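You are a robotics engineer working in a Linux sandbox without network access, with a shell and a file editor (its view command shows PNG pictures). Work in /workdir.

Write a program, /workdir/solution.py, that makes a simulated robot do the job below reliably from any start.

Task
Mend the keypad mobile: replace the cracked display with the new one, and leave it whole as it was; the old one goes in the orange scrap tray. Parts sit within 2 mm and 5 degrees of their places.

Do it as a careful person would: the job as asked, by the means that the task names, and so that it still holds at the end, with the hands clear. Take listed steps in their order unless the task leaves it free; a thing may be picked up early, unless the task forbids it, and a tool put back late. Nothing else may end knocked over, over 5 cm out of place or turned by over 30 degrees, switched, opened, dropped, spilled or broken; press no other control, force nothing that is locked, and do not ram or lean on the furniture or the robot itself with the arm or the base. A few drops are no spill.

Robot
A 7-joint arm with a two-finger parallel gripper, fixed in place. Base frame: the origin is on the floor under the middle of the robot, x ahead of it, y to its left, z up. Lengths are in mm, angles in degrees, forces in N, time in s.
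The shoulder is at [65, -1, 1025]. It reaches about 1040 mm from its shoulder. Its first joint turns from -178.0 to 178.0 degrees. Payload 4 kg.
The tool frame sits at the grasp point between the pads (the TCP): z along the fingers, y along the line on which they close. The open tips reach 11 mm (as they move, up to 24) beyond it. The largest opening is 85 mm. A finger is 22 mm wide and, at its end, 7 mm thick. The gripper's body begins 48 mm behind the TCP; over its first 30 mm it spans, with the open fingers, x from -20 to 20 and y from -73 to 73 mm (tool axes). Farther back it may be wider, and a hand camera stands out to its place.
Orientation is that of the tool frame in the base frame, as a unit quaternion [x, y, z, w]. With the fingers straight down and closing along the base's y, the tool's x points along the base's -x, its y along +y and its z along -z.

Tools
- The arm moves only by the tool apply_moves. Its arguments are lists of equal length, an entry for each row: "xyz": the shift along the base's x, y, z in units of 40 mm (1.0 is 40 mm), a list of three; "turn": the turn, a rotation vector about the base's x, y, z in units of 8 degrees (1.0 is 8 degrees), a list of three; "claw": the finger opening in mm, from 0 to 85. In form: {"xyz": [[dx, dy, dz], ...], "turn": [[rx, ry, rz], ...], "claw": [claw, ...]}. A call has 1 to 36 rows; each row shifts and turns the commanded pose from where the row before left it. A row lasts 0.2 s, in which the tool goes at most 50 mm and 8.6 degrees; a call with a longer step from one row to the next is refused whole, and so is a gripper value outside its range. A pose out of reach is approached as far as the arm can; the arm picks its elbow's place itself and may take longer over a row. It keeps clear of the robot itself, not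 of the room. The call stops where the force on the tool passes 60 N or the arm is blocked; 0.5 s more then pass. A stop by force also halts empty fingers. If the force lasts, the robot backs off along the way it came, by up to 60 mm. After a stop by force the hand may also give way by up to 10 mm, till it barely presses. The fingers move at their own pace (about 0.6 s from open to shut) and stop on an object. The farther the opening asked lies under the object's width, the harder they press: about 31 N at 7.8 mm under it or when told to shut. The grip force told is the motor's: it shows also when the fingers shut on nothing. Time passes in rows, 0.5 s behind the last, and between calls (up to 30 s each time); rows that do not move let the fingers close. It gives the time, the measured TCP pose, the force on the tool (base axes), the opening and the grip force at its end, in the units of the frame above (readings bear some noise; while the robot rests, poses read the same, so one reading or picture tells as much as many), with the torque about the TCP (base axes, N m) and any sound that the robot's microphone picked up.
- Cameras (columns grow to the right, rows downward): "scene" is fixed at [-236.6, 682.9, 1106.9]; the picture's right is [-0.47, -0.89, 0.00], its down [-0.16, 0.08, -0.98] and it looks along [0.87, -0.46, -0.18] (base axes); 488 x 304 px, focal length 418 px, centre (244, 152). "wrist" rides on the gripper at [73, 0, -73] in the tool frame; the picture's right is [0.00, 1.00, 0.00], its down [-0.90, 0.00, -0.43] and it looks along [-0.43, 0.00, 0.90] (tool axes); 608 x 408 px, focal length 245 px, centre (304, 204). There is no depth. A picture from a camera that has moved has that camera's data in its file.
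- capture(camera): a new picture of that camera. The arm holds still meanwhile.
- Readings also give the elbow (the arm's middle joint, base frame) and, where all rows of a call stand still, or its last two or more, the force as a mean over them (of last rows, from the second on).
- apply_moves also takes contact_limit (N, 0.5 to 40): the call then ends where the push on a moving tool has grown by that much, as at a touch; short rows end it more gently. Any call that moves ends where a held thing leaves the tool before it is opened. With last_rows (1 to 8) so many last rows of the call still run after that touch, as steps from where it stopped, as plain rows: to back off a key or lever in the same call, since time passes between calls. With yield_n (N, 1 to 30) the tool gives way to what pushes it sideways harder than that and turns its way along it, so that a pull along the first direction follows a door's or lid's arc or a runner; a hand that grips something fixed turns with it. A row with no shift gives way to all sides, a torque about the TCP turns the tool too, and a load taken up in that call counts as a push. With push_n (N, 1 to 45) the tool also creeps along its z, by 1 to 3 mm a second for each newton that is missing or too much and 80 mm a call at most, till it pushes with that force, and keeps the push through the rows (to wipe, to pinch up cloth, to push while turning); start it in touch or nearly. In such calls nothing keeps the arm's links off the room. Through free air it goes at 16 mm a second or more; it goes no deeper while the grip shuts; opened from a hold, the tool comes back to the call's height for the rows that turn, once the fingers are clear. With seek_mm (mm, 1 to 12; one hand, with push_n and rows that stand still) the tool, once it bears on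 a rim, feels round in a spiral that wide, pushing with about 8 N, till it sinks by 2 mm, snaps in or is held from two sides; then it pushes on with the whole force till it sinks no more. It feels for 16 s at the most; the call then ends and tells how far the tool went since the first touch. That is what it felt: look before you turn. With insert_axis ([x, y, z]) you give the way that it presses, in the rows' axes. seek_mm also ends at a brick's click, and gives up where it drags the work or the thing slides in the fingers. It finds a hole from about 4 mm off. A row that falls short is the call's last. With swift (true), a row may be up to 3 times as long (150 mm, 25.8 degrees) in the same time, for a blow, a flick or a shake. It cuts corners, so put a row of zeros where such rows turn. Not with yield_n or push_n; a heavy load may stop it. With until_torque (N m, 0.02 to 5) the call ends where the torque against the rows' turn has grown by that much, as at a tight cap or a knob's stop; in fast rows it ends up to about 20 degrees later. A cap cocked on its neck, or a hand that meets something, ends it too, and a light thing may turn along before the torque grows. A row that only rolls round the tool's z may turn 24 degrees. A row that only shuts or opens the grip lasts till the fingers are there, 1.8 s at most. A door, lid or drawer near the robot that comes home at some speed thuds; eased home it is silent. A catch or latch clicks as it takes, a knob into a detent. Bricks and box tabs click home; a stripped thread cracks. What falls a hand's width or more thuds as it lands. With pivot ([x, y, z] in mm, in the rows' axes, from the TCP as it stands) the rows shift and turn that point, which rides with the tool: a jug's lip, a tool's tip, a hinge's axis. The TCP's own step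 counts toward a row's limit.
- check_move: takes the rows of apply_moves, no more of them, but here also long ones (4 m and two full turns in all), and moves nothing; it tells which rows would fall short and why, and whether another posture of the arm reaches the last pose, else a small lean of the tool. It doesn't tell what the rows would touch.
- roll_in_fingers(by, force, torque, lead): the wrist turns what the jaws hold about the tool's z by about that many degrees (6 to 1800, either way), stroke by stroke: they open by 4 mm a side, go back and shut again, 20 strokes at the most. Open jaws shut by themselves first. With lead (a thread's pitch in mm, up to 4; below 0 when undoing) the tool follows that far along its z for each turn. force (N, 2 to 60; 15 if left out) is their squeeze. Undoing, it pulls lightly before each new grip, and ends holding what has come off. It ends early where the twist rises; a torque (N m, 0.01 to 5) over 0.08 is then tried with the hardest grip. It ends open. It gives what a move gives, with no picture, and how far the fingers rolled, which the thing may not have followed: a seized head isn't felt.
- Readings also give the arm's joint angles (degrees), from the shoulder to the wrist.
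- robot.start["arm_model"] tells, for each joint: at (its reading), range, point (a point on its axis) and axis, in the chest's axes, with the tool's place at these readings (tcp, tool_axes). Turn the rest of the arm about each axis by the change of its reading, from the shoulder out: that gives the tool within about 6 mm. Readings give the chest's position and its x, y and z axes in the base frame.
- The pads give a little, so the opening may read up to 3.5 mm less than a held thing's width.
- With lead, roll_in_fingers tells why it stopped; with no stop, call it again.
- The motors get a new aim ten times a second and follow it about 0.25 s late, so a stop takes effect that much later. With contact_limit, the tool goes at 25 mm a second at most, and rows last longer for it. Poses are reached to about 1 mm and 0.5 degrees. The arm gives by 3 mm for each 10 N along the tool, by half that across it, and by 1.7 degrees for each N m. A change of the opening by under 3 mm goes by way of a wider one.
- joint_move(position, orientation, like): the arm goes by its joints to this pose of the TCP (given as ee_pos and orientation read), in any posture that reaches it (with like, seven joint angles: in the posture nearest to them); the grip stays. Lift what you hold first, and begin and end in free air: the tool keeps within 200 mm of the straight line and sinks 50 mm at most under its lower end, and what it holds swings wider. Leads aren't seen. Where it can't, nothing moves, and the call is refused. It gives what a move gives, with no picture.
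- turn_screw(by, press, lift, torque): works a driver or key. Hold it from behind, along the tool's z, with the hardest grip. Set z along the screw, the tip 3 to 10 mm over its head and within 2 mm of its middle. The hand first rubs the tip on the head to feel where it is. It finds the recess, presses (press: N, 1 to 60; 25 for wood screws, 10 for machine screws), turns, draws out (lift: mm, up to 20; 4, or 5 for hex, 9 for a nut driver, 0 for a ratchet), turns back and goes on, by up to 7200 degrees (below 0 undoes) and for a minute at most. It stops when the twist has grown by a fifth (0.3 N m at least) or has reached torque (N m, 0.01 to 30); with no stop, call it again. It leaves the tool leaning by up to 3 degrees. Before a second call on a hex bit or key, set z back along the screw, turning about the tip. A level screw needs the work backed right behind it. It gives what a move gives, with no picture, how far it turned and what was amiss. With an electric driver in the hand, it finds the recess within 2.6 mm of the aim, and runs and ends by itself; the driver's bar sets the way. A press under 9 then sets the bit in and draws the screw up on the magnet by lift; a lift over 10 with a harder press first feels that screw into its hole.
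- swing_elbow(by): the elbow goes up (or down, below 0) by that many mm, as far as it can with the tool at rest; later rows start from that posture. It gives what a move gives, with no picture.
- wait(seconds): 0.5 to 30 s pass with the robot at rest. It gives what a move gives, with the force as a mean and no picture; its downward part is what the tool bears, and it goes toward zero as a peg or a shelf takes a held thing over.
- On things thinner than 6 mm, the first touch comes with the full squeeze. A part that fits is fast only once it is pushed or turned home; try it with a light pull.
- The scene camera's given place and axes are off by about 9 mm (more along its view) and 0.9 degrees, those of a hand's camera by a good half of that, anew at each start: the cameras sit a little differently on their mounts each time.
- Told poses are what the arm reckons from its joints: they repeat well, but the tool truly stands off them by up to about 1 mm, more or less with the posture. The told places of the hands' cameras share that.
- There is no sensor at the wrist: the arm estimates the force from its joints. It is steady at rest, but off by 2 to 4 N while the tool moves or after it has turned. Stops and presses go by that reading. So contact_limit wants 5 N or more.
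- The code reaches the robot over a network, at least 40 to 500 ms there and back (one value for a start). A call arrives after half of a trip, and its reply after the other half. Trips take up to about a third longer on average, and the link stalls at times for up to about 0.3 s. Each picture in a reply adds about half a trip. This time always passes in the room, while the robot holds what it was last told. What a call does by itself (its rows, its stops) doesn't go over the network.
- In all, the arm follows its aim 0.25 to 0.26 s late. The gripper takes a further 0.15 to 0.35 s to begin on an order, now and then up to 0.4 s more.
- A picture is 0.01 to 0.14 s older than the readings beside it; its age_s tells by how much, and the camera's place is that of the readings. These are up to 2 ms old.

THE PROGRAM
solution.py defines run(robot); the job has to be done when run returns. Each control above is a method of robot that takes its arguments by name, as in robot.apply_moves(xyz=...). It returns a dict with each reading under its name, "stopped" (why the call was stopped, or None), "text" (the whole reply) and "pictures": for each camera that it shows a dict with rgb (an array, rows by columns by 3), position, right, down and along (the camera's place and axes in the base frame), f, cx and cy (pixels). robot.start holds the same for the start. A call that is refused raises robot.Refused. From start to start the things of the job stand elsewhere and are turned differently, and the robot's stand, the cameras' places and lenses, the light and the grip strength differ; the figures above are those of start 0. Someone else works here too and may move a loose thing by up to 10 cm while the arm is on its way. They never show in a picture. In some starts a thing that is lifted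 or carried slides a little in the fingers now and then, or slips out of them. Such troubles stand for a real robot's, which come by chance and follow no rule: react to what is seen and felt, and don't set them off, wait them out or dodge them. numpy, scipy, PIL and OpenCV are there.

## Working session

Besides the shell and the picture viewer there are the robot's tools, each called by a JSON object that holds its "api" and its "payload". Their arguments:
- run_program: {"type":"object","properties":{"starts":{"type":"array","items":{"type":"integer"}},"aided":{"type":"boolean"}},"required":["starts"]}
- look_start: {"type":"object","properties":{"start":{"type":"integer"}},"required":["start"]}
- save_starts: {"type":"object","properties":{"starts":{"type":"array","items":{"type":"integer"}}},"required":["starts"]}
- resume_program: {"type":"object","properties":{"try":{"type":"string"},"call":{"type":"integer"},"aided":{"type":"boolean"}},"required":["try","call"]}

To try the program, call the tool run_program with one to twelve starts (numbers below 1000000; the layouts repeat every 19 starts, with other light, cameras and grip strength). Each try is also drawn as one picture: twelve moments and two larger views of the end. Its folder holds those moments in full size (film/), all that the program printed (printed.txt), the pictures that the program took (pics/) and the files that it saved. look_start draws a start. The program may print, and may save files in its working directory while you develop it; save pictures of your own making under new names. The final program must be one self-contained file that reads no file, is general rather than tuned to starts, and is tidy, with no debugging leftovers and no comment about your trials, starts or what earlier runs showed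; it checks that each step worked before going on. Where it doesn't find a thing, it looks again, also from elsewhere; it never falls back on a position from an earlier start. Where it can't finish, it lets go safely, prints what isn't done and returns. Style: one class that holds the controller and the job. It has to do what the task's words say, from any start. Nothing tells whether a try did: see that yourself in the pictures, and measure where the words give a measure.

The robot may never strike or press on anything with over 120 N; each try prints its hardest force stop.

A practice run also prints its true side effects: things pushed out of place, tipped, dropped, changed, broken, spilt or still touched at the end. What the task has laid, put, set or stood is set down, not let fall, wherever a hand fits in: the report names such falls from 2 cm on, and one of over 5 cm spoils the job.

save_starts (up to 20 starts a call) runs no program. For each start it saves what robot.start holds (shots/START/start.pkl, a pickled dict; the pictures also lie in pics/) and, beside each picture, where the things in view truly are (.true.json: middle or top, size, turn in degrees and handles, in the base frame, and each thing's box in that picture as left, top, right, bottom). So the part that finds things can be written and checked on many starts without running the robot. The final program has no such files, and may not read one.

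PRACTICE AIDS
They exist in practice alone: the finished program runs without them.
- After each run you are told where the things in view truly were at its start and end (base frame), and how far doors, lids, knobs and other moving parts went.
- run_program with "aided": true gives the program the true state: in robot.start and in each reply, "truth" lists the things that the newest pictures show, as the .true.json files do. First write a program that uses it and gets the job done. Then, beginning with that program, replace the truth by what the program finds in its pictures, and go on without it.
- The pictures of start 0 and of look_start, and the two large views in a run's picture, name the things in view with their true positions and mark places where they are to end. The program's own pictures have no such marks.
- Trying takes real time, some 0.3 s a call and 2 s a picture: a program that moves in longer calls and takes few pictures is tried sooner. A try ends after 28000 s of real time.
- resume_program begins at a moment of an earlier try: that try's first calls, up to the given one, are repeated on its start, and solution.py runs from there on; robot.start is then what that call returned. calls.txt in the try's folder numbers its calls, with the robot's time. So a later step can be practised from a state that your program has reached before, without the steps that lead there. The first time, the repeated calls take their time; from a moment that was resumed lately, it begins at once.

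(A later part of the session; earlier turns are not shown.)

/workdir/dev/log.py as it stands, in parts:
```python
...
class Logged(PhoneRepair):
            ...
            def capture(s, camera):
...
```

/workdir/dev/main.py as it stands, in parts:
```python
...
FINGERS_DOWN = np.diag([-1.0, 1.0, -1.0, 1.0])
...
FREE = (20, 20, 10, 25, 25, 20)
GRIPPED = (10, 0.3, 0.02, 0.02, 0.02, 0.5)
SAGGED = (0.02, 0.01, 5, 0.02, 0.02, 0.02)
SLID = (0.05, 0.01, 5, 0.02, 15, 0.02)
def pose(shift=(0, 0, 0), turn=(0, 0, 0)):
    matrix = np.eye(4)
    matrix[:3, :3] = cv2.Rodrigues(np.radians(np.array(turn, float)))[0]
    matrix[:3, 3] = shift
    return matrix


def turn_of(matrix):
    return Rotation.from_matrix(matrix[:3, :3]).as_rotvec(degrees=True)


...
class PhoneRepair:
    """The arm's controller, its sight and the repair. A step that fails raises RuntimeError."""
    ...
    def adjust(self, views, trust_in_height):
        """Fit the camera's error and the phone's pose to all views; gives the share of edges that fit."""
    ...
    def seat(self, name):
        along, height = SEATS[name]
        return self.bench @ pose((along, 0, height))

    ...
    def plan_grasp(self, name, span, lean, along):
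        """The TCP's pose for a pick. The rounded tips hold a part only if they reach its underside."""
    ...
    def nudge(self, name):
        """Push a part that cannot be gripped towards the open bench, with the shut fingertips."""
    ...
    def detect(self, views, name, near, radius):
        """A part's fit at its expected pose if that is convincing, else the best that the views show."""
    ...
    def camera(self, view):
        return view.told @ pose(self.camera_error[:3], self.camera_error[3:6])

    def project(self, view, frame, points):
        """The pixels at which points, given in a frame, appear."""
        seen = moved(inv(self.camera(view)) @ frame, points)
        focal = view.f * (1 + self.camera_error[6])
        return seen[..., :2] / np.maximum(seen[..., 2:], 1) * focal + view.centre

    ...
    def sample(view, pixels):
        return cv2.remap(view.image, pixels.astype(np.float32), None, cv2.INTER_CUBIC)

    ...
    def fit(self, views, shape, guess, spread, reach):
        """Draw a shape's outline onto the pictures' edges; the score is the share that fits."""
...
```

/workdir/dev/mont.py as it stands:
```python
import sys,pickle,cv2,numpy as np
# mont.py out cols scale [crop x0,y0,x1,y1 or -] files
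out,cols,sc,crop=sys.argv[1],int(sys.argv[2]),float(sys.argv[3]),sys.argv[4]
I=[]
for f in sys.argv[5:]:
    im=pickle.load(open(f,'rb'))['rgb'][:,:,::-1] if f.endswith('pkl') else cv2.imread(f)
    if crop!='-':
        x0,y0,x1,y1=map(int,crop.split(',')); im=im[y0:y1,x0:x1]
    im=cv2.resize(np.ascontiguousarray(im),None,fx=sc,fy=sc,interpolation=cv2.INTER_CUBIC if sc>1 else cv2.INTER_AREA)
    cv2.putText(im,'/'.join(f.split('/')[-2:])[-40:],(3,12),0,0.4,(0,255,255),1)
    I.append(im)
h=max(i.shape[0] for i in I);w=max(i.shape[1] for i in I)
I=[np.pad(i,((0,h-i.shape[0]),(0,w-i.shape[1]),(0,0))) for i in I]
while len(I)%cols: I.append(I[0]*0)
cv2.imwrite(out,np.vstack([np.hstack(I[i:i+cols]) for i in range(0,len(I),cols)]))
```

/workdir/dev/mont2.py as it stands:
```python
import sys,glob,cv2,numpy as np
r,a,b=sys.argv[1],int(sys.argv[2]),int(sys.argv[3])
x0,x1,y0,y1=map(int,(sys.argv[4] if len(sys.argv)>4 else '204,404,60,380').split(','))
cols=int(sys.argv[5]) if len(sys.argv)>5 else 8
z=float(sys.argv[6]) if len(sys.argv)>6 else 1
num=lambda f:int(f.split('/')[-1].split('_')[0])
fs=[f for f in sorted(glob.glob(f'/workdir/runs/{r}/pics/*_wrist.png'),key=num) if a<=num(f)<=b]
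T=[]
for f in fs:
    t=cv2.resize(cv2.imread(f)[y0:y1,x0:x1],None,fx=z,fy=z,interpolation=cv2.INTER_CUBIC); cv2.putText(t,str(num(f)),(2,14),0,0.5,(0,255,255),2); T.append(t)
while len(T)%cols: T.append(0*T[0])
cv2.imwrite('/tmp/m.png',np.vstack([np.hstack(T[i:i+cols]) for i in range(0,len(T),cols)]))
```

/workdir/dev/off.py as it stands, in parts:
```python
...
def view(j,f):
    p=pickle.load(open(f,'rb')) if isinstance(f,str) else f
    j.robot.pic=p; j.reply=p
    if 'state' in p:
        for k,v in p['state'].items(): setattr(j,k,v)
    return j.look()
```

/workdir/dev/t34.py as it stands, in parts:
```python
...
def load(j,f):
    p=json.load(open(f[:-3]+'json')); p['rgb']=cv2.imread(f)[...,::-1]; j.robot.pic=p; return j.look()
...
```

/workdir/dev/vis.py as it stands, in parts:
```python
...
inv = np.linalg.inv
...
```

{"api": "resume_program", "payload": {"try": "037_start307", "call": 273, "aided": true}}

```text
start 307: the program ran to its end; ended at 295 s after 1 calls; force stops 0; side effects: kp cover is still touched; picture: runs/038_start307/film.png
truly, at the start (base frame, mm): new display middle [511.0, 380.0, 815.0], turned -21.0 degrees; keypad phone middle [400.0, 499.0, 821.0], turned -45.0 degrees; black keypad middle [380.0, 518.0, 827.0], turned -45.0 degrees; red front cover middle [400.0, 499.0, 827.0], turned -45.0 degrees; cracked display middle [418.0, 480.0, 826.0], turned -45.0 degrees; scrap top [608.0, 283.0, 804.0], turned -45.0 degrees; orange scrap tray middle [608.0, 283.0, 811.0], turned -45.0 degrees; display rest middle [511.0, 380.0, 806.0], turned -21.0 degrees
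truly, at the end (base frame, mm): new display middle [418.0, 480.0, 826.0], turned -45.0 degrees; keypad phone middle [400.0, 499.0, 821.0], turned -45.0 degrees; black keypad middle [380.0, 518.0, 827.0], turned -45.0 degrees; steel screen frame middle [418.0, 480.0, 827.0], turned -45.0 degrees; red front cover middle [219.0, 658.0, 840.0], turned -45.0 degrees; cracked display middle [605.0, 282.0, 806.0], turned -45.0 degrees; scrap top [606.0, 280.0, 804.0], turned -45.0 degrees; keypad phone leaflet middle [512.0, 611.0, 933.0], turned -45.0 degrees; scrap phone middle [230.0, 958.0, 804.0], turned -134.0 degrees; scrap screen middle [227.0, 961.0, 820.0], turned -136.0 degrees; scrap phone middle [227.0, 961.0, 812.0], turned -138.0 degrees; display rest middle [511.0, 380.0, 806.0], turned -21.0 degrees
truly, parts that move: glass cleaner trigger turns from 0 (shut) to 20 (open) degrees: -0 at the start, -0 to -0 on the way, -0 at the end
[219.3, 657.5, 858.6] 47.3 16.4 []
{'name': 'black keypad', 'centre': [380.0, 518.0, 827.0], 'size': [46.0, 37.0, 6.0], 'yaw': -45.0, 'tilt': 0, 'foot_top_z': [824.0, 831.0]}
{'name': 'red front cover', 'centre': [219.0, 658.0, 840.0], 'size': [112.0, 47.0, 6.0], 'yaw': -45.0, 'tilt': 0, 'foot_top_z': [837.0, 843.0]}
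```

{"api": "resume_program", "payload": {"try": "037_start307", "call": 275, "aided": true}}

```text
start 307: the program ran to its end; ended at 299 s after 1 calls; force stops 0; side effects: kp cover is still touched; picture: runs/039_start307/film.png
truly, at the start (base frame, mm): new display middle [511.0, 380.0, 815.0], turned -21.0 degrees; keypad phone middle [400.0, 499.0, 821.0], turned -45.0 degrees; black keypad middle [380.0, 518.0, 827.0], turned -45.0 degrees; red front cover middle [400.0, 499.0, 827.0], turned -45.0 degrees; cracked display middle [418.0, 480.0, 826.0], turned -45.0 degrees; scrap top [608.0, 283.0, 804.0], turned -45.0 degrees; orange scrap tray middle [608.0, 283.0, 811.0], turned -45.0 degrees; display rest middle [511.0, 380.0, 806.0], turned -21.0 degrees
truly, at the end (base frame, mm): new display middle [418.0, 480.0, 826.0], turned -45.0 degrees; keypad phone middle [400.0, 499.0, 821.0], turned -45.0 degrees; black keypad middle [380.0, 518.0, 827.0], turned -45.0 degrees; steel screen frame middle [418.0, 480.0, 827.0], turned -45.0 degrees; red front cover middle [399.0, 498.0, 840.0], turned -45.0 degrees; cracked display middle [605.0, 282.0, 806.0], turned -45.0 degrees; scrap top [606.0, 280.0, 804.0], turned -45.0 degrees; keypad phone leaflet middle [512.0, 611.0, 933.0], turned -45.0 degrees; display rest middle [511.0, 380.0, 806.0], turned -21.0 degrees; orange scrap tray middle [606.0, 280.0, 811.0], turned -45.0 degrees; screen warmer middle [679.0, 735.0, 839.0], turned 135.0 degrees
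[399.4, 497.6, 858.6] 47.3 15.4 []
{'name': 'black keypad', 'centre': [380.0, 518.0, 827.0], 'size': [46.0, 37.0, 6.0], 'yaw': -45.0, 'tilt': 0, 'foot_top_z': [824.0, 831.0]}
{'name': 'red front cover', 'centre': [399.0, 498.0, 840.0], 'size': [112.0, 47.0, 6.0], 'yaw': -45.0, 'tilt': 0, 'foot_top_z': [837.0, 843.0]}
```

```bash
cd /workdir && cp dev/main.py solution.py; grep -h "CHECK_HOLD" runs/0[23]*/log.txt | sed -E 's/.*in hand \[//; s/\].*//' | awk '{z=int($3+0.5); p=($5>=0)?int($5/2+0.5)*2:-int(-$5/2+0.5)*2; c[z" "p]++} END{for(k in c) print k, c[k]}' | sort -n | tr '\n' ';'
```

```text
-24 -6 1;-23 -2 1;-23 -22 1;-23 -6 1;-23 10 1;-22 -2 1;-21 -18 3;-21 -2 1;-21 0 1;-20 -12 1;-20 -4 1;-20 0 40;-20 2 1;-19 -2 3;-19 -6 1;-19 0 159;-19 12 1;-18 -2 5;-18 -4 1;-18 0 87;-18 4 1;-17 -4 2;-17 0 41;-17 2 1;-16 0 13;-16 2 1;-15 0 99;-14 0 6;
```

```bash
cd /workdir && cat dev/main.py dev/log.py > solution.py && cat >> solution.py <<'E'
class Job(Logged):
    def send(self, *a, **k):
        if self.calls > 460 and not getattr(self, 'quit', 0):
            self.quit = 1
            raise RuntimeError('enough')
        return super().send(*a, **k)
E
cat dev/seg.sh
```

```text
#!/bin/bash
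# seg.sh run from to [grep -v pattern]
awk -v a=$2 -v b=$3 '$1>=a && $1<=b' $1/log.txt | grep -vE "${4:-XXXX}" | sed -E 's/^([0-9]+) [0-9.]+ +\.? ?/\1 /; s/ +/ /g; s/\[ /[/g' | cut -c1-${W:-150}
```

{"api": "run_program", "payload": {"starts": [307], "aided": true}}

```text
start 307: the program ran to its end; ended at 308 s after 305 calls; force stops 0; side effects: none; picture: runs/040_start307/film.png
truly, at the start (base frame, mm): new display middle [511.0, 380.0, 815.0], turned -21.0 degrees; keypad phone middle [400.0, 499.0, 821.0], turned -45.0 degrees; black keypad middle [380.0, 518.0, 827.0], turned -45.0 degrees; red front cover middle [400.0, 499.0, 827.0], turned -45.0 degrees; cracked display middle [418.0, 480.0, 826.0], turned -45.0 degrees; scrap top [608.0, 283.0, 804.0], turned -45.0 degrees; orange scrap tray middle [608.0, 283.0, 811.0], turned -45.0 degrees; display rest middle [511.0, 380.0, 806.0], turned -21.0 degrees
truly, at the end (base frame, mm): new display middle [418.0, 480.0, 826.0], turned -45.0 degrees; keypad phone middle [400.0, 499.0, 821.0], turned -45.0 degrees; black keypad middle [380.0, 518.0, 827.0], turned -45.0 degrees; red front cover middle [400.0, 499.0, 827.0], turned -45.0 degrees; cracked display middle [610.0, 284.0, 806.0], turned -46.0 degrees; scrap top [611.0, 285.0, 804.0], turned -45.0 degrees; keypad phone leaflet middle [512.0, 611.0, 933.0], turned -45.0 degrees; display rest middle [511.0, 380.0, 806.0], turned -21.0 degrees; orange scrap tray middle [611.0, 285.0, 811.0], turned -45.0 degrees; screen warmer middle [679.0, 735.0, 839.0], turned 135.0 degrees
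truly, parts that move: glass cleaner trigger turns from 0 (shut) to 20 (open) degrees: -0 at the start, -0 to -0 on the way, -0 at the end
The display is replaced and the phone is closed.
```

```bash
cd /workdir && cp dev/main.py solution.py; grep -E "ADJUST|CHECK_HOLD|TRUE (keypad|cover)|DETECT cover" runs/040_start307/log.txt | cut -c1-220 | head -50
```

```text
29 28.7 ADJUST -> 0.9401615271659325 err [-0.1 -0.5  1.8  0.7  0.1  0.8 -0.0] [399.9 497.5 802.9   0.0   0.0 -45.2]
37 39.9 ADJUST -> 0.9397944199706314 err [-0.1 -1.8  4.6  0.7  0.1  0.8 -0.0] [399.9 497.5 799.8   0.0   0.0 -45.2]
40 43.1       TRUE keypad [-28.5   0.3  27.2] yaw 0.0 tilt 0 [824.0, 831.0]
40 43.1       TRUE cover [-1.0  1.1 27.2] yaw 0.0 tilt 0 [824.0, 830.0]
70 76.2 DETECT cover -> (array([ 0.1,  0.0, 29.7,  0.4,  0.1,  0.1]), 'cover', 0.94) score [0.94] 4 free [ 0.1  0.0 29.7  0.4  0.1  0.1]
91 101.7       TRUE cover [-241.3  -15.3    3.2] yaw 0.0 tilt 0 [800.0, 806.0]
94 104.8 DETECT cover -> (array([-240.3,  -15.7,    5.7,    0.2,    0.1,    0.0]), 'cover', 0.96) score [0.96] 4 free [-240.3  -15.7    5.7    0.2    0.1    0.0]
181 188.4 CHECK_HOLD -> True in hand [ -0.0   0.1 -19.4  -0.0  -0.0  -0.0] score [0.89] 29
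184 191.3 CHECK_HOLD -> True in hand [ -0.0   0.1 -19.5  -0.0  -0.0  -0.0] score [0.82] 29
215 220.3 CHECK_HOLD -> True in hand [  0.0  -0.4 -20.2   0.0  -0.0   0.1] score [0.82] 29
218 223.5 CHECK_HOLD -> True in hand [  0.0  -0.4 -19.7   0.0  -0.0   0.1] score [0.68] 29
227 232.9 CHECK_HOLD -> True in hand [  0.0  -0.4 -19.6   0.0  -0.0   0.1] score [0.64] 29
259 264.0 DETECT cover -> (array([-240.2,  -15.6,    5.7,    0.2,    0.1,    0.0]), 'cover', 0.97) score [0.97] 4 free [-240.2  -15.6    5.7    0.2    0.1    0.0]
270 275.6       TRUE cover [-241.3  -15.3   41.2] yaw 0.0 tilt 0 [838.0, 844.0]
270 275.6 CHECK_HOLD -> True in hand [ -0.1  -0.3 -15.9  -0.0   0.0  -0.3] score [0.92] 29
273 279.9       TRUE cover [-0.3  0.4 41.2] yaw 0.0 tilt 0 [838.0, 844.0]
273 279.9 CHECK_HOLD -> True in hand [ -0.1  -0.3 -16.0   0.0   0.0  -0.3] score [0.91] 29
284 290.9       TRUE cover [-1.0  1.1 27.2] yaw 0.0 tilt 0 [824.0, 830.0]
287 292.7 DETECT cover -> (array([ 0.1, -0.1, 29.6,  0.3, -0.1, -0.4]), 'cover', 0.87) score [0.87] 4 free [ 0.1 -0.1 29.6  0.3 -0.1 -0.4]
301 305.1 DETECT cover -> (array([ 0.0, -0.0, 29.9,  0.1, -0.0, -0.4]), 'cover', 0.93) score [0.93] 5 free [ 0.0 -0.0 29.9  0.1 -0.0 -0.4]
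```

```bash
cd /workdir && cat > solution.py <<'E'
import numpy as np
from scipy.spatial.transform import Rotation as R
def run(robot):
    s = robot.start
    o = robot.capture(camera="wrist")
    B = R.from_euler('z', -45.2, degrees=True)
    print('tool', np.round(B.inv().apply(np.array(s["ee_pos"]) - [399.9, 497.5, 799.8]), 1), np.round((B.inv() * R.from_quat(s["orientation"]) * R.from_matrix(np.diag([-1., 1, -1]))).as_rotvec(degrees=True), 1), 'F', np.round(B.inv().apply(s["wrist_force"]), 1), s.get("width"), s.get("finger_force"), s["stopped"], [l for l in s["text"].split("\n") if "heard" in l])
    for t in o["truth"]:
        if t["name"] in ("black keypad", "red front cover"):
            print({k: v for k, v in t.items() if k != "box"})
E
```

```text
(no output)
```

{"api": "resume_program", "payload": {"try": "037_start307", "call": 278, "aided": true}}

```text
start 307: the program ran to its end; ended at 300 s after 1 calls; force stops 0; side effects: kp cover is still touched; picture: runs/041_start307/film.png
truly, at the start (base frame, mm): new display middle [511.0, 380.0, 815.0], turned -21.0 degrees; keypad phone middle [400.0, 499.0, 821.0], turned -45.0 degrees; black keypad middle [380.0, 518.0, 827.0], turned -45.0 degrees; red front cover middle [400.0, 499.0, 827.0], turned -45.0 degrees; cracked display middle [418.0, 480.0, 826.0], turned -45.0 degrees; scrap top [608.0, 283.0, 804.0], turned -45.0 degrees; orange scrap tray middle [608.0, 283.0, 811.0], turned -45.0 degrees; display rest middle [511.0, 380.0, 806.0], turned -21.0 degrees
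truly, at the end (base frame, mm): new display middle [418.0, 480.0, 826.0], turned -45.0 degrees; keypad phone middle [400.0, 499.0, 821.0], turned -45.0 degrees; black keypad middle [380.0, 518.0, 827.0], turned -45.0 degrees; steel screen frame middle [418.0, 480.0, 827.0], turned -45.0 degrees; red front cover middle [400.0, 499.0, 836.0], turned -45.0 degrees; cracked display middle [605.0, 282.0, 806.0], turned -45.0 degrees; scrap top [606.0, 280.0, 804.0], turned -45.0 degrees; keypad phone leaflet middle [512.0, 611.0, 933.0], turned -45.0 degrees; display rest middle [511.0, 380.0, 806.0], turned -21.0 degrees; orange scrap tray middle [606.0, 280.0, 811.0], turned -45.0 degrees; screen warmer middle [679.0, 735.0, 839.0], turned 135.0 degrees
tool [-1.6  0.2 54.5] [ 0.1 -3.4 -0.1] F [ 1.  -1.4  0.6] 47.3 15.4 None []
{'name': 'black keypad', 'centre': [380.0, 518.0, 827.0], 'size': [46.0, 37.0, 6.0], 'yaw': -45.0, 'tilt': 0, 'foot_top_z': [824.0, 831.0]}
{'name': 'red front cover', 'centre': [400.0, 499.0, 836.0], 'size': [112.0, 47.0, 6.0], 'yaw': -45.0, 'tilt': 3, 'foot_top_z': [830.0, 842.0]}
```

{"api": "resume_program", "payload": {"try": "037_start307", "call": 281, "aided": true}}

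```text
start 307: the program ran to its end; ended at 303 s after 1 calls; force stops 0; side effects: kp cover is still touched; picture: runs/042_start307/film.png
truly, at the start (base frame, mm): new display middle [511.0, 380.0, 815.0], turned -21.0 degrees; keypad phone middle [400.0, 499.0, 821.0], turned -45.0 degrees; black keypad middle [380.0, 518.0, 827.0], turned -45.0 degrees; red front cover middle [400.0, 499.0, 827.0], turned -45.0 degrees; cracked display middle [418.0, 480.0, 826.0], turned -45.0 degrees; scrap top [608.0, 283.0, 804.0], turned -45.0 degrees; orange scrap tray middle [608.0, 283.0, 811.0], turned -45.0 degrees; display rest middle [511.0, 380.0, 806.0], turned -21.0 degrees
truly, at the end (base frame, mm): new display middle [418.0, 480.0, 826.0], turned -45.0 degrees; keypad phone middle [400.0, 499.0, 821.0], turned -45.0 degrees; black keypad middle [380.0, 518.0, 827.0], turned -45.0 degrees; steel screen frame middle [418.0, 480.0, 827.0], turned -45.0 degrees; red front cover middle [400.0, 499.0, 834.0], turned -45.0 degrees; cracked display middle [605.0, 282.0, 806.0], turned -45.0 degrees; scrap top [606.0, 280.0, 804.0], turned -45.0 degrees; keypad phone leaflet middle [512.0, 611.0, 933.0], turned -45.0 degrees; display rest middle [511.0, 380.0, 806.0], turned -21.0 degrees; orange scrap tray middle [606.0, 280.0, 811.0], turned -45.0 degrees; screen warmer middle [679.0, 735.0, 839.0], turned 135.0 degrees
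tool [-1.8  0.1 53. ] [ 0.2 -3.3  0. ] F [ 0.4 -0.4 -0.7] 47.3 15.4 None []
{'name': 'black keypad', 'centre': [380.0, 518.0, 827.0], 'size': [46.0, 37.0, 6.0], 'yaw': -45.0, 'tilt': 0, 'foot_top_z': [824.0, 831.0]}
{'name': 'red front cover', 'centre': [400.0, 499.0, 834.0], 'size': [112.0, 47.0, 6.0], 'yaw': -45.0, 'tilt': 3, 'foot_top_z': [828.0, 840.0]}
```

{"api": "resume_program", "payload": {"try": "037_start307", "call": 290, "aided": true}}

```text
start 307: the program ran to its end; ended at 309 s after 1 calls; force stops 0; side effects: kp cover is still touched; picture: runs/043_start307/film.png
truly, at the start (base frame, mm): new display middle [511.0, 380.0, 815.0], turned -21.0 degrees; keypad phone middle [400.0, 499.0, 821.0], turned -45.0 degrees; black keypad middle [380.0, 518.0, 827.0], turned -45.0 degrees; red front cover middle [400.0, 499.0, 827.0], turned -45.0 degrees; cracked display middle [418.0, 480.0, 826.0], turned -45.0 degrees; scrap top [608.0, 283.0, 804.0], turned -45.0 degrees; orange scrap tray middle [608.0, 283.0, 811.0], turned -45.0 degrees; display rest middle [511.0, 380.0, 806.0], turned -21.0 degrees
truly, at the end (base frame, mm): new display middle [418.0, 480.0, 826.0], turned -45.0 degrees; keypad phone middle [400.0, 499.0, 821.0], turned -45.0 degrees; black keypad middle [380.0, 518.0, 827.0], turned -45.0 degrees; steel screen frame middle [418.0, 480.0, 827.0], turned -45.0 degrees; red front cover middle [400.0, 499.0, 834.0], turned -46.0 degrees; cracked display middle [605.0, 282.0, 806.0], turned -45.0 degrees; scrap top [606.0, 280.0, 804.0], turned -45.0 degrees; keypad phone leaflet middle [512.0, 611.0, 933.0], turned -45.0 degrees; display rest middle [511.0, 380.0, 806.0], turned -21.0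 degrees; orange scrap tray middle [606.0, 280.0, 811.0], turned -45.0 degrees; screen warmer middle [679.0, 735.0, 839.0], turned 135.0 degrees
tool [-2.1  0.3 52.3] [ 0.1 -3.3 -0.5] F [-1.1 -0.1 -0.1] 47.3 15.4 None []
{'name': 'black keypad', 'centre': [380.0, 518.0, 827.0], 'size': [46.0, 37.0, 6.0], 'yaw': -45.0, 'tilt': 0, 'foot_top_z': [824.0, 831.0]}
{'name': 'red front cover', 'centre': [400.0, 499.0, 834.0], 'size': [112.0, 47.0, 6.0], 'yaw': -46.0, 'tilt': 3, 'foot_top_z': [827.0, 840.0]}
```

{"api": "resume_program", "payload": {"try": "037_start307", "call": 291, "aided": true}}

```text
start 307: the program ran to its end; ended at 311 s after 1 calls; force stops 0; side effects: kp cover is still touched; picture: runs/044_start307/film.png
truly, at the start (base frame, mm): new display middle [511.0, 380.0, 815.0], turned -21.0 degrees; keypad phone middle [400.0, 499.0, 821.0], turned -45.0 degrees; black keypad middle [380.0, 518.0, 827.0], turned -45.0 degrees; red front cover middle [400.0, 499.0, 827.0], turned -45.0 degrees; cracked display middle [418.0, 480.0, 826.0], turned -45.0 degrees; scrap top [608.0, 283.0, 804.0], turned -45.0 degrees; orange scrap tray middle [608.0, 283.0, 811.0], turned -45.0 degrees; display rest middle [511.0, 380.0, 806.0], turned -21.0 degrees
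truly, at the end (base frame, mm): new display middle [418.0, 480.0, 826.0], turned -45.0 degrees; keypad phone middle [400.0, 499.0, 821.0], turned -45.0 degrees; black keypad middle [380.0, 518.0, 827.0], turned -45.0 degrees; steel screen frame middle [418.0, 480.0, 827.0], turned -45.0 degrees; red front cover middle [400.0, 499.0, 830.0], turned -46.0 degrees; cracked display middle [605.0, 282.0, 806.0], turned -45.0 degrees; scrap top [606.0, 280.0, 804.0], turned -45.0 degrees; keypad phone leaflet middle [512.0, 611.0, 933.0], turned -45.0 degrees; display rest middle [511.0, 380.0, 806.0], turned -21.0 degrees; orange scrap tray middle [606.0, 280.0, 811.0], turned -45.0 degrees; screen warmer middle [679.0, 735.0, 839.0], turned 135.0 degrees
tool [-1.9  0.6 48.7] [ 0.  -3.1 -0.5] F [-0.5 -0.4  5.3] 47.3 15.4 None []
{'name': 'black keypad', 'centre': [380.0, 518.0, 827.0], 'size': [46.0, 37.0, 6.0], 'yaw': -45.0, 'tilt': 0, 'foot_top_z': [824.0, 831.0]}
{'name': 'red front cover', 'centre': [400.0, 499.0, 830.0], 'size': [112.0, 47.0, 6.0], 'yaw': -46.0, 'tilt': 3, 'foot_top_z': [824.0, 836.0]}
```

{"api": "resume_program", "payload": {"try": "037_start307", "call": 292, "aided": true}}

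```text
start 307: the program ran to its end; ended at 314 s after 1 calls; force stops 0; side effects: kp cover is still touched; picture: runs/045_start307/film.png
truly, at the start (base frame, mm): new display middle [511.0, 380.0, 815.0], turned -21.0 degrees; keypad phone middle [400.0, 499.0, 821.0], turned -45.0 degrees; black keypad middle [380.0, 518.0, 827.0], turned -45.0 degrees; red front cover middle [400.0, 499.0, 827.0], turned -45.0 degrees; cracked display middle [418.0, 480.0, 826.0], turned -45.0 degrees; scrap top [608.0, 283.0, 804.0], turned -45.0 degrees; orange scrap tray middle [608.0, 283.0, 811.0], turned -45.0 degrees; display rest middle [511.0, 380.0, 806.0], turned -21.0 degrees
truly, at the end (base frame, mm): new display middle [418.0, 480.0, 826.0], turned -45.0 degrees; keypad phone middle [400.0, 499.0, 821.0], turned -45.0 degrees; black keypad middle [380.0, 518.0, 827.0], turned -45.0 degrees; steel screen frame middle [418.0, 480.0, 827.0], turned -45.0 degrees; red front cover middle [400.0, 499.0, 830.0], turned -45.0 degrees; cracked display middle [605.0, 282.0, 806.0], turned -45.0 degrees; scrap top [606.0, 280.0, 804.0], turned -45.0 degrees; keypad phone leaflet middle [512.0, 611.0, 933.0], turned -45.0 degrees; display rest middle [511.0, 380.0, 806.0], turned -21.0 degrees; orange scrap tray middle [606.0, 280.0, 811.0], turned -45.0 degrees; screen warmer middle [679.0, 735.0, 839.0], turned 135.0 degrees
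tool [-1.6  0.1 48.5] [ 0.2 -3.1 -0.3] F [-0.6 -0.8  4.4] 47.3 15.4 None []
{'name': 'black keypad', 'centre': [380.0, 518.0, 827.0], 'size': [46.0, 37.0, 6.0], 'yaw': -45.0, 'tilt': 0, 'foot_top_z': [824.0, 831.0]}
{'name': 'red front cover', 'centre': [400.0, 499.0, 830.0], 'size': [112.0, 47.0, 6.0], 'yaw': -45.0, 'tilt': 3, 'foot_top_z': [824.0, 836.0]}
```

```bash
cd /workdir && cp dev/main.py solution.py
```

```text
(no output)
```

```bash
cd /workdir && cat dev/off.py | head -40; cat > dev/t40.py <<'E'
import sys,json,pickle,glob; sys.path.insert(0,'/workdir/dev')
from main import *
np.set_printoptions(precision=2,suppress=True,linewidth=200)
six=lambda T: np.r_[T[:3,3],turn_of(T)]
p=pickle.load(open(glob.glob('/workdir/runs/040_start307/p_270_*')[0],'rb'))
J=PhoneRepair.__new__(PhoneRepair); vars(J).update(p['state'])
J.reply=dict(ee_pos=p['ee_pos'],orientation=p['orientation'])
def mk(p):
    told=pose(p['position']); told[:3,:3]=Rotation.from_matrix(np.array([p['right'],p['down'],p['along']]).T).as_matrix()
    return SimpleNamespace(image=cv2.GaussianBlur(np.asarray(p['rgb'],np.float32),(0,0),0.6),told=told,f=p['f'],centre=np.array([p['cx'],p['cy']])-.5)
cam=inv(J.tool)@mk(p).told
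print('in hand',six(inv(FINGERS_DOWN)@J.in_hand))
for n in (307,311,331,340,352,362):
    f=f'/workdir/runs/037_start307/pics/{n}_wrist'; q=json.load(open(f+'.json')); q['rgb']=cv2.imread(f+'.png')[:,:,::-1]
    v=mk(q); T=v.told@inv(cam)
    J.reply=dict(ee_pos=T[:3,3],orientation=Rotation.from_matrix(T[:3,:3]).as_quat())
    e=T@J.in_hand
    for nm,sp in (('GRIPPED',GRIPPED),('SAGGED',SAGGED),('FREE',FREE)):
        b=J.fit([v],'cover',e,sp,3); print(n,nm,six(inv(T@FINGERS_DOWN)@b.pose),round(b.score,2))
    O=[J.fit([v],'cover',e@pose((0,0,s),(0,pt,0)),SLID,4) for s in (2,0,-2,-4) for pt in range(-18,19,6)]
    for b in sorted(O,key=lambda f:-f.score)[:3]: print('    ',six(inv(T@FINGERS_DOWN)@b.pose),round(b.score,2))
E
python dev/t40.py
```

```text
import sys,pickle,glob,time
sys.path.insert(0,'/workdir/dev')
from main import *
from vis import centre
np.set_printoptions(precision=2, suppress=True, linewidth=200)
def six(T): return np.r_[T[:3,3],turn_of(T)]
class Fake:
    start={'ee_pos':[0,0,0],'orientation':[0,1,0,0]}
    def capture(s,camera): return {'pictures':{'wrist':s.pic}}
def mk():
    j=PhoneRepair(Fake()); j.send=lambda *a,**k:True
    return j
def view(j,f):
    p=pickle.load(open(f,'rb')) if isinstance(f,str) else f
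    j.robot.pic=p; j.reply=p
    if 'state' in p:
        for k,v in p['state'].items(): setattr(j,k,v)
    return j.look()
in hand [  0.48   0.   -15.95  -0.    -0.     0.  ]
307 GRIPPED [  0.26  -0.33 -15.95  -0.     0.     0.01] 0.93
307 SAGGED [  0.48  -0.01 -16.33  -0.    -0.     0.  ] 0.55
307 FREE [  0.44  -0.32 -16.27  -0.35   0.05   0.  ] 0.94
     [  0.    -0.01 -15.41  -0.     0.65  -0.  ] 0.61
     [ -0.07  -0.   -15.31  -0.     0.7   -0.  ] 0.61
     [  0.12  -0.01 -15.61  -0.     0.52   0.  ] 0.6
311 GRIPPED [  0.63   0.22 -15.95   0.    -0.     0.61] 0.49
311 SAGGED [  0.49  -0.   -16.62  -0.     0.     0.01] 0.36
311 FREE [  0.44  -0.37 -18.9   -0.09   3.9   -0.18] 0.94
     [  0.04  -0.01 -18.21  -0.     4.29   0.  ] 0.56
     [  0.01  -0.01 -18.17  -0.     4.31   0.  ] 0.56
     [ -0.07  -0.01 -18.16  -0.     4.28   0.  ] 0.56
331 GRIPPED [  0.63   0.18 -15.95   0.    -0.     0.57] 0.48
331 SAGGED [  0.48  -0.   -16.9   -0.     0.     0.01] 0.35
331 FREE [  0.4   -0.38 -18.83  -0.05   3.87  -0.18] 0.95
     [  0.02  -0.01 -18.15  -0.     4.27   0.  ] 0.56
     [  0.04  -0.01 -18.18  -0.     4.25   0.  ] 0.56
     [ -0.1   -0.01 -18.1   -0.     4.27   0.  ] 0.55
340 GRIPPED [  0.61   0.18 -15.95   0.    -0.     0.6 ] 0.48
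340 SAGGED [  0.49  -0.   -16.83  -0.     0.     0.01] 0.36
340 FREE [  0.42  -0.39 -18.84   0.02   3.83  -0.16] 0.95
     [  0.02  -0.01 -18.14  -0.     4.24   0.  ] 0.55
     [  0.04  -0.01 -18.17  -0.     4.23   0.  ] 0.55
     [  0.14  -0.01 -18.33  -0.     4.13   0.  ] 0.55
352 GRIPPED [  0.61   0.17 -15.95   0.    -0.     0.6 ] 0.49
352 SAGGED [  0.48  -0.   -17.03  -0.     0.     0.01] 0.35
352 FREE [  0.42  -0.39 -18.83  -0.     3.83  -0.16] 0.94
     [  0.02  -0.01 -18.13  -0.     4.23   0.  ] 0.55
     [  0.14  -0.01 -18.33  -0.     4.11   0.  ] 0.55
     [  0.04  -0.01 -18.17  -0.     4.21   0.  ] 0.54
362 GRIPPED [  0.61   0.17 -15.95   0.    -0.     0.56] 0.49
362 SAGGED [  0.49  -0.   -16.66  -0.     0.     0.01] 0.38
362 FREE [  0.39  -0.38 -18.78  -0.01   3.82  -0.18] 0.95
     [  0.04  -0.01 -18.17  -0.     4.16   0.  ] 0.56
     [  0.02  -0.01 -18.14  -0.     4.18   0.  ] 0.56
     [ -0.11  -0.01 -18.07  -0.     4.19   0.  ] 0.56
```

```bash
cd /workdir && ls runs/039_start307/pics runs/038_start307/pics; python dev/mont.py /tmp/m.png 4 2.4 224,120,384,350 runs/037_start307/pics/307_wrist.png runs/037_start307/pics/311_wrist.png $(ls runs/038_start307/pics/*wrist.png | tail -1) $(ls runs/039_start307/pics/*wrist.png | tail -1)
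```

```text
runs/038_start307/pics:
308_wrist.json
308_wrist.png

runs/039_start307/pics:
311_wrist.json
311_wrist.png
```

View /tmp/m.png

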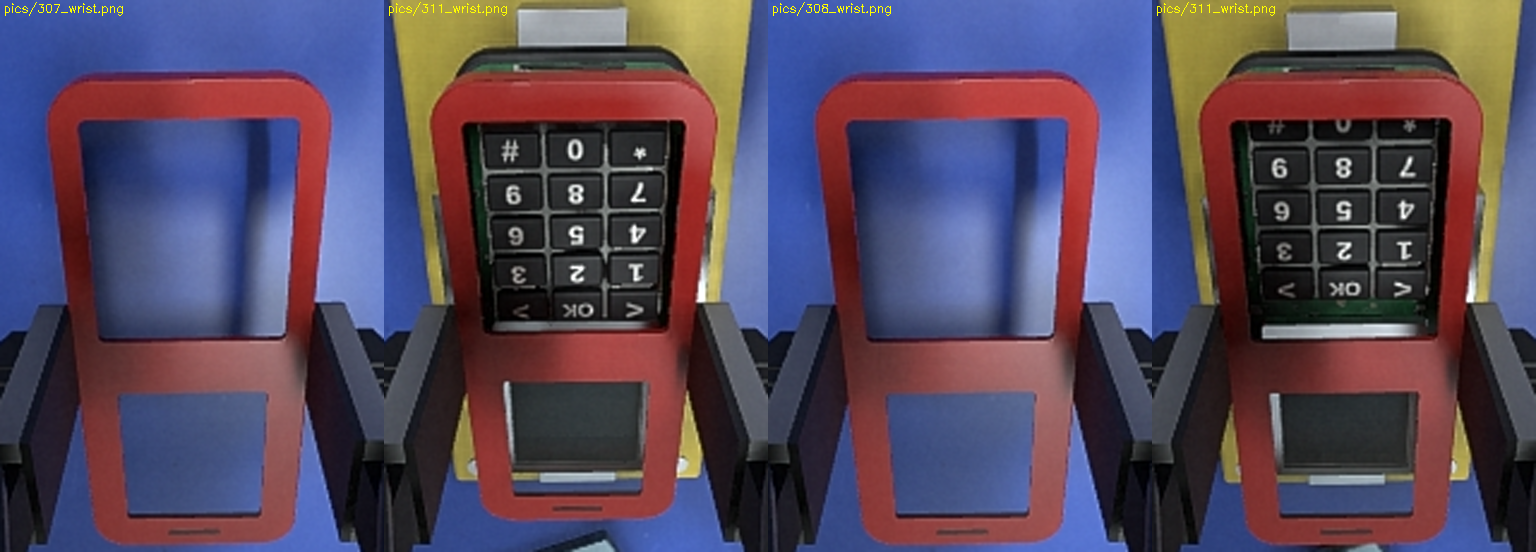

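```bash
cd /workdir && python - <<'E'
import glob,cv2,numpy as np,json
num=lambda f:int(f.split('/')[-1].split('_')[0])
fs=sorted(glob.glob('/workdir/runs/037_start5001/pics/*_wrist.png'),key=num)
print([num(f) for f in fs])
E
python dev/mont2.py 037_start5001 85 440 154,454,40,380 10 0.5
```

```text
[0, 5, 8, 12, 15, 19, 22, 26, 29, 33, 42, 46, 50, 53, 56, 60, 63, 67, 71, 74, 78, 96, 99, 103, 106, 119, 122, 135, 138, 147, 150, 154, 157, 173, 176, 189, 193, 204, 207, 211, 214, 226, 229, 241, 244, 254, 257, 261, 264, 280, 283, 297, 300, 310, 313, 316, 320, 336, 339, 350, 354, 363, 366, 370, 373, 384, 387, 399, 402, 412, 415, 418, 421, 435, 438, 451, 454, 463, 466, 470, 473, 493, 496, 499, 502, 505, 528, 531, 534, 537, 550, 553, 564, 567, 570, 573, 584, 588, 604, 607, 610, 613, 625, 628, 640, 643, 654, 657, 660, 663, 674, 677, 700, 703, 712, 715, 718]
```

View /tmp/m.png

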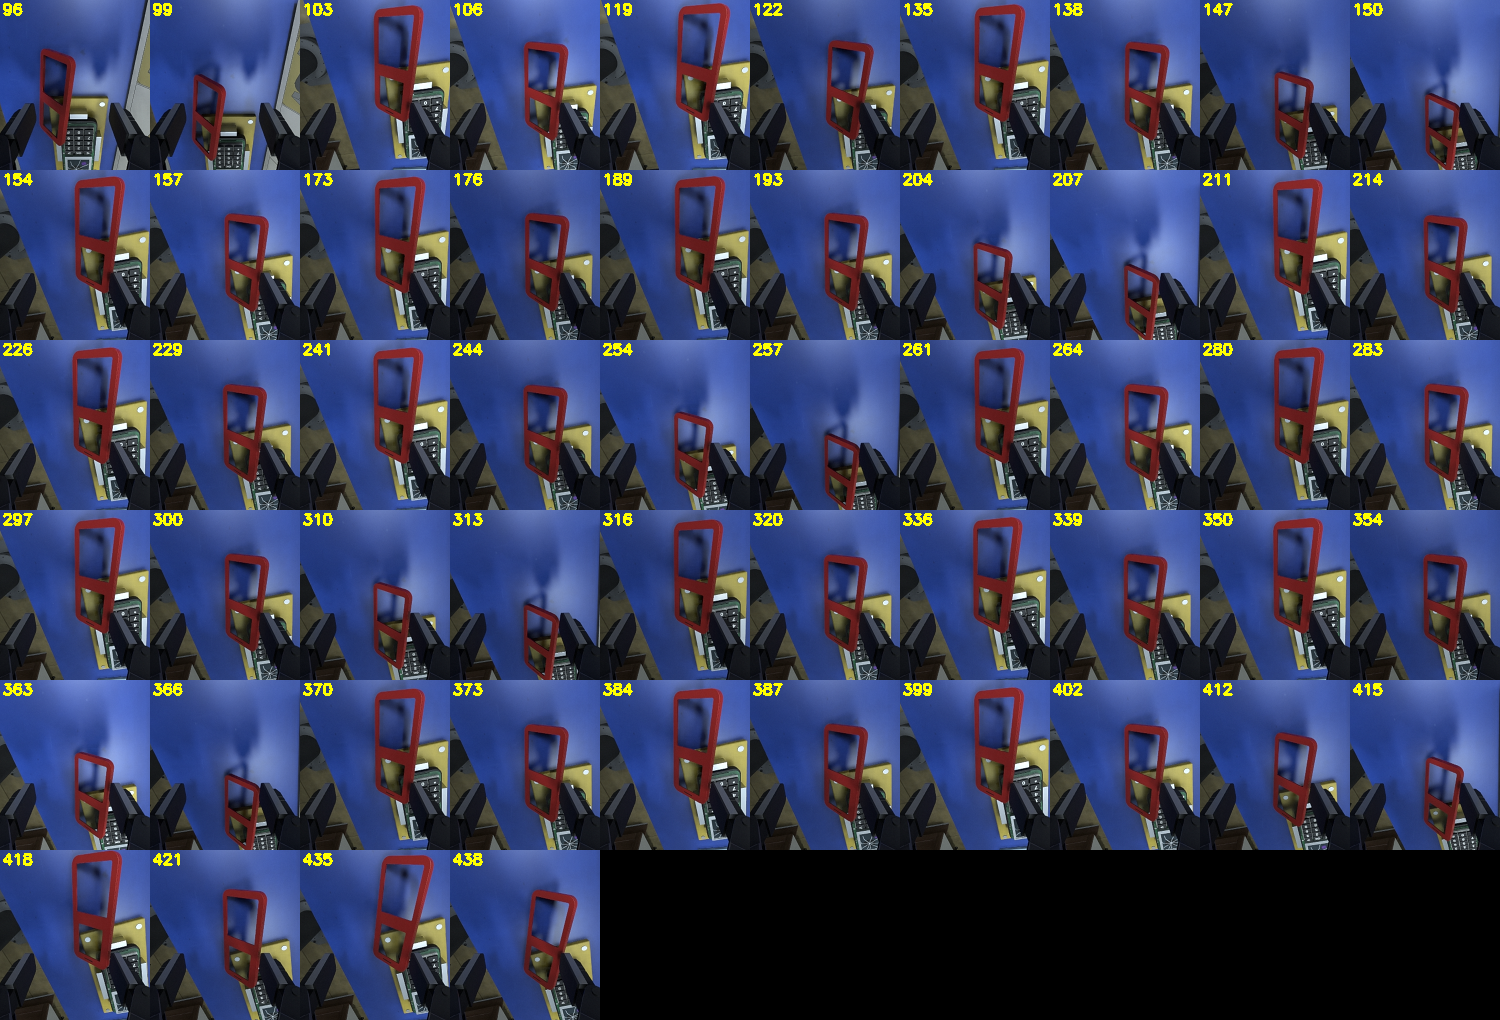

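```bash
cd /workdir && cat > dev/rep.py <<'E'
import sys,json,pickle,glob; sys.path.insert(0,'/workdir/dev')
from main import *
np.set_printoptions(precision=1,suppress=True,linewidth=200)
six=lambda T: np.r_[T[:3,3],turn_of(T)]
num=lambda f:int(f.split('/')[-1].split('_')[0])
def mkv(run,n):
    f=f'/workdir/runs/{run}/pics/{n:03d}_wrist'; p=json.load(open(f+'.json')); rgb=cv2.imread(f+'.png')[:,:,::-1]
    told=pose(p['position']); told[:3,:3]=Rotation.from_matrix(np.array([p['right'],p['down'],p['along']]).T).as_matrix()
    return SimpleNamespace(image=cv2.GaussianBlur(np.asarray(rgb,np.float32),(0,0),0.6),told=told,f=p['f'],centre=np.array([p['cx'],p['cy']])-.5)
def job(run,ns,xy):
    J=PhoneRepair(SimpleNamespace(start={'ee_pos':[0,0,0],'orientation':[0,1,0,0]}))
    J.bench=pose((*xy,800),(0,0,-45)); V=[mkv(run,n) for n in ns]
    print('adjust',J.adjust(V,10),J.adjust(V,10),six(J.bench))
    J.places={n:J.seat(n) for n in ('cover','frame','cracked display')}
    J.places['new display']=J.bench@pose((150,0,16))
    J.rel=lambda T: six(inv(J.bench)@T)
    return J
E
cat > dev/t41.py <<'E'
from rep import *
r='037_start5001'
J=job(r,[12,15,19,22,26,29],(364,392))
for a,b in ((103,106),(135,138),(154,157),(399,402),(418,421),(435,438),(451,454),(470,473)):
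    f=J.detect([mkv(r,a),mkv(r,b)],'cover',J.bench@pose((-85,-35,20)),60)[0]
    print(a,J.rel(f.pose),f.shape,round(f.score,2))
    J.places['cover']=f.pose; J.misses=0
    print('   grasp',J.rel(J.plan_grasp('cover',47,0,0)@FINGERS_DOWN))
    J.travel=lambda *a,**k:None; J.descend=lambda t,**k:(setattr(J,'aim',t),print('   nudge from',J.rel(t@FINGERS_DOWN)))
    J.move=lambda t,**k:print('   to',J.rel(t@FINGERS_DOWN))
    J.nudge('cover')
E
cd dev && python t41.py; cd ..; sed -n 118,135p runs/037_start5001/calls.txt | tr '\n' ';'; python dev/mont.py /tmp/m.png 3 1.6 154,40,454,380 runs/037_start5001/pics/{096,103,106}_wrist.png
```

```text
adjust 0.933920704845815 0.9320851688693098 [364.  392.4 800.    0.    0.  -45.2]
103 [-81.8 -31.3  19.9  42.3  -2.9  -7.8] cover 0.53
   grasp [-83.3 -41.7  38.1  42.3  -2.9  -7.8]
   nudge from [-77.    1.7  52.3  -0.   -0.  -98.3]
   to [-80.6 -23.   52.3  -0.   -0.  -98.3]
135 [-82.6 -26.3  19.5  42.1  -4.1 -10.7] cover 0.59
   grasp [-84.6 -36.5  38.   42.1  -4.1 -10.7]
   nudge from [-12.6 -43.7  33.    0.    0.  -11.2]
   to [-71.5 -32.   33.    0.    0.  -11.2]
154 [-82.5 -26.2  19.7  42.2  -3.9 -10.7] cover 0.63
   grasp [-84.4 -36.5  38.1  42.2  -3.9 -10.7]
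   nudge from [-12.5 -43.5  32.9   0.    0.  -11.1]
   to [-71.4 -31.9  32.9   0.    0.  -11.1]
399 [-81.5 -26.1  19.7  42.2  -4.5 -12.1] cover 0.6
   grasp [-83.7 -36.3  38.1  42.2  -4.5 -12.1]
   nudge from [-12.  -45.2  32.9   0.    0.  -12.6]
   to [-70.5 -32.1  32.9   0.    0.  -12.6]
418 [-98.7 -22.3  19.9  42.1  -5.6 -14.7] cover 0.65
   grasp [-101.5  -32.4   38.    42.1   -5.6  -14.7]
   nudge from [-29.3 -41.4  36.4   0.    0.  -15.4]
   to [-87.2 -25.5  36.4   0.    0.  -15.4]
435 [-96.4 -19.   19.7  41.4  -8.  -20.7] cover 0.62
   grasp [-100.2  -28.6   38.    41.4   -8.   -20.7]
   nudge from [-29.5 -45.6  36.4   0.    0.  -21.7]
   to [-85.2 -23.4  36.4   0.    0.  -21.7]
451 [-95.3 -17.9  19.9  41.3  -9.2 -23.9] cover 0.65
   grasp [-99.7 -27.3  38.   41.3  -9.2 -23.9]
   nudge from [-30.  -48.4  36.6   0.    0.  -25. ]
   to [-84.4 -23.   36.6   0.    0.  -25. ]
470 [-136.4    0.1    5.7   -0.2   -0.2  -29. ] cover 0.97
   grasp [-136.5    0.1   21.2   -0.2   -0.2  -29. ]
   nudge from [-117.3   34.6   25.    -0.    -0.  -119. ]
   to [-146.4  -17.8   25.    -0.    -0.  -119. ]
118 157.6 s capture;119 170.8 s apply_moves;120 172.3 s apply_moves;121 173.1 s apply_moves;122 174.1 s apply_moves;123 174.9 s apply_moves;124 176.0 s apply_moves;125 176.8 s apply_moves;126 176.8 s capture;127 177.6 s apply_moves;128 178.3 s apply_moves;129 178.4 s capture;130 191.8 s apply_moves;131 192.5 s apply_moves;132 192.6 s capture;133 193.3 s apply_moves;134 194.1 s apply_moves;135 194.1 s capture;
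```

View /tmp/m.png

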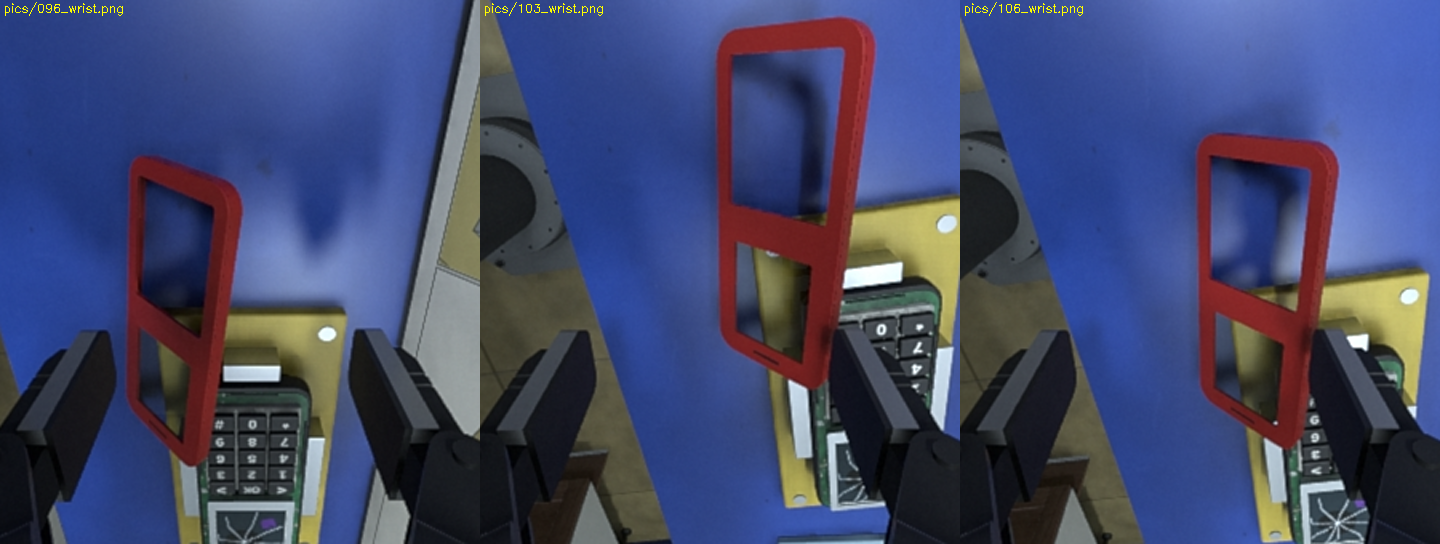

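```bash
cd /workdir/dev && ls ../runs/040_start307/*.pkl | xargs -n1 basename | tr '\n' ' '; cat > t42.py <<'E'
from off import *
j=mk(); T=[]
for n in (104,135):
    f=[f for f in sorted(glob.glob('/workdir/runs/040_start307/p_*.pkl')) if int(f.split('/p_')[1][:3])>=n-2][0]
    v=view(j,f); print(f,six(inv(j.bench)@j.camera(v))[:3])
    for z in (30.6,25):
        x,y=np.meshgrid(np.arange(-56,4,1/8),np.arange(-24,24,1/8))
        im=j.sample(v,j.project(v,j.bench,np.dstack([x,y,z+0*x]))).clip(0,255).astype(np.uint8)[:,:,::-1].copy()
        for t in range(-55,4,5): cv2.line(im,((t+56)*8,0),((t+56)*8,10),(0,255,255)); cv2.putText(im,str(t),((t+56)*8-12,22),0,0.35,(0,255,255))
        for t in range(-20,24,5): cv2.line(im,(0,(t+24)*8),(10,(t+24)*8),(0,255,255)); cv2.putText(im,str(t),(12,(t+24)*8+3),0,0.35,(0,255,255))
        T.append(im)
cv2.imwrite('/tmp/m.png',np.vstack([np.hstack(T[:2]),np.hstack(T[2:])]))
E
python t42.py
```

```text
p_004_find_phone.pkl p_008_find_phone.pkl p_011_find_phone.pkl p_014_calibrate.pkl p_017_calibrate.pkl p_020_calibrate.pkl p_023_calibrate.pkl p_026_calibrate.pkl p_029_calibrate.pkl p_032_free_spot.pkl p_040_inspect.pkl p_043_inspect.pkl p_046_inspect.pkl p_049_inspect.pkl p_052_inspect.pkl p_055_inspect.pkl p_058_inspect.pkl p_061_inspect.pkl p_064_free_spot.pkl p_067_inspect.pkl p_070_inspect.pkl p_091_inspect.pkl p_094_inspect.pkl p_097_free_spot.pkl p_100_inspect.pkl p_103_inspect.pkl p_124_inspect.pkl p_127_inspect.pkl p_130_inspect.pkl p_133_inspect.pkl p_145_inspect.pkl p_148_inspect.pkl p_159_inspect.pkl p_162_inspect.pkl p_165_inspect.pkl p_168_inspect.pkl p_181_check_hold.pkl p_184_check_hold.pkl p_195_inspect.pkl p_198_inspect.pkl p_201_inspect.pkl p_204_inspect.pkl p_215_check_hold.pkl p_218_check_hold.pkl p_227_check_hold.pkl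 p_238_inspect.pkl p_241_inspect.pkl p_250_inspect.pkl p_253_inspect.pkl p_256_inspect.pkl p_259_inspect.pkl p_270_check_hold.pkl p_273_check_hold.pkl p_284_inspect.pkl p_287_inspect.pkl p_298_inspect.pkl p_301_inspect.pkl p_304_check_keypad.pkl /workdir/runs/040_start307/p_103_inspect.pkl [-50.61   0.14 136.21]
/workdir/runs/040_start307/p_133_inspect.pkl [-51.24  -0.06 136.51]
```

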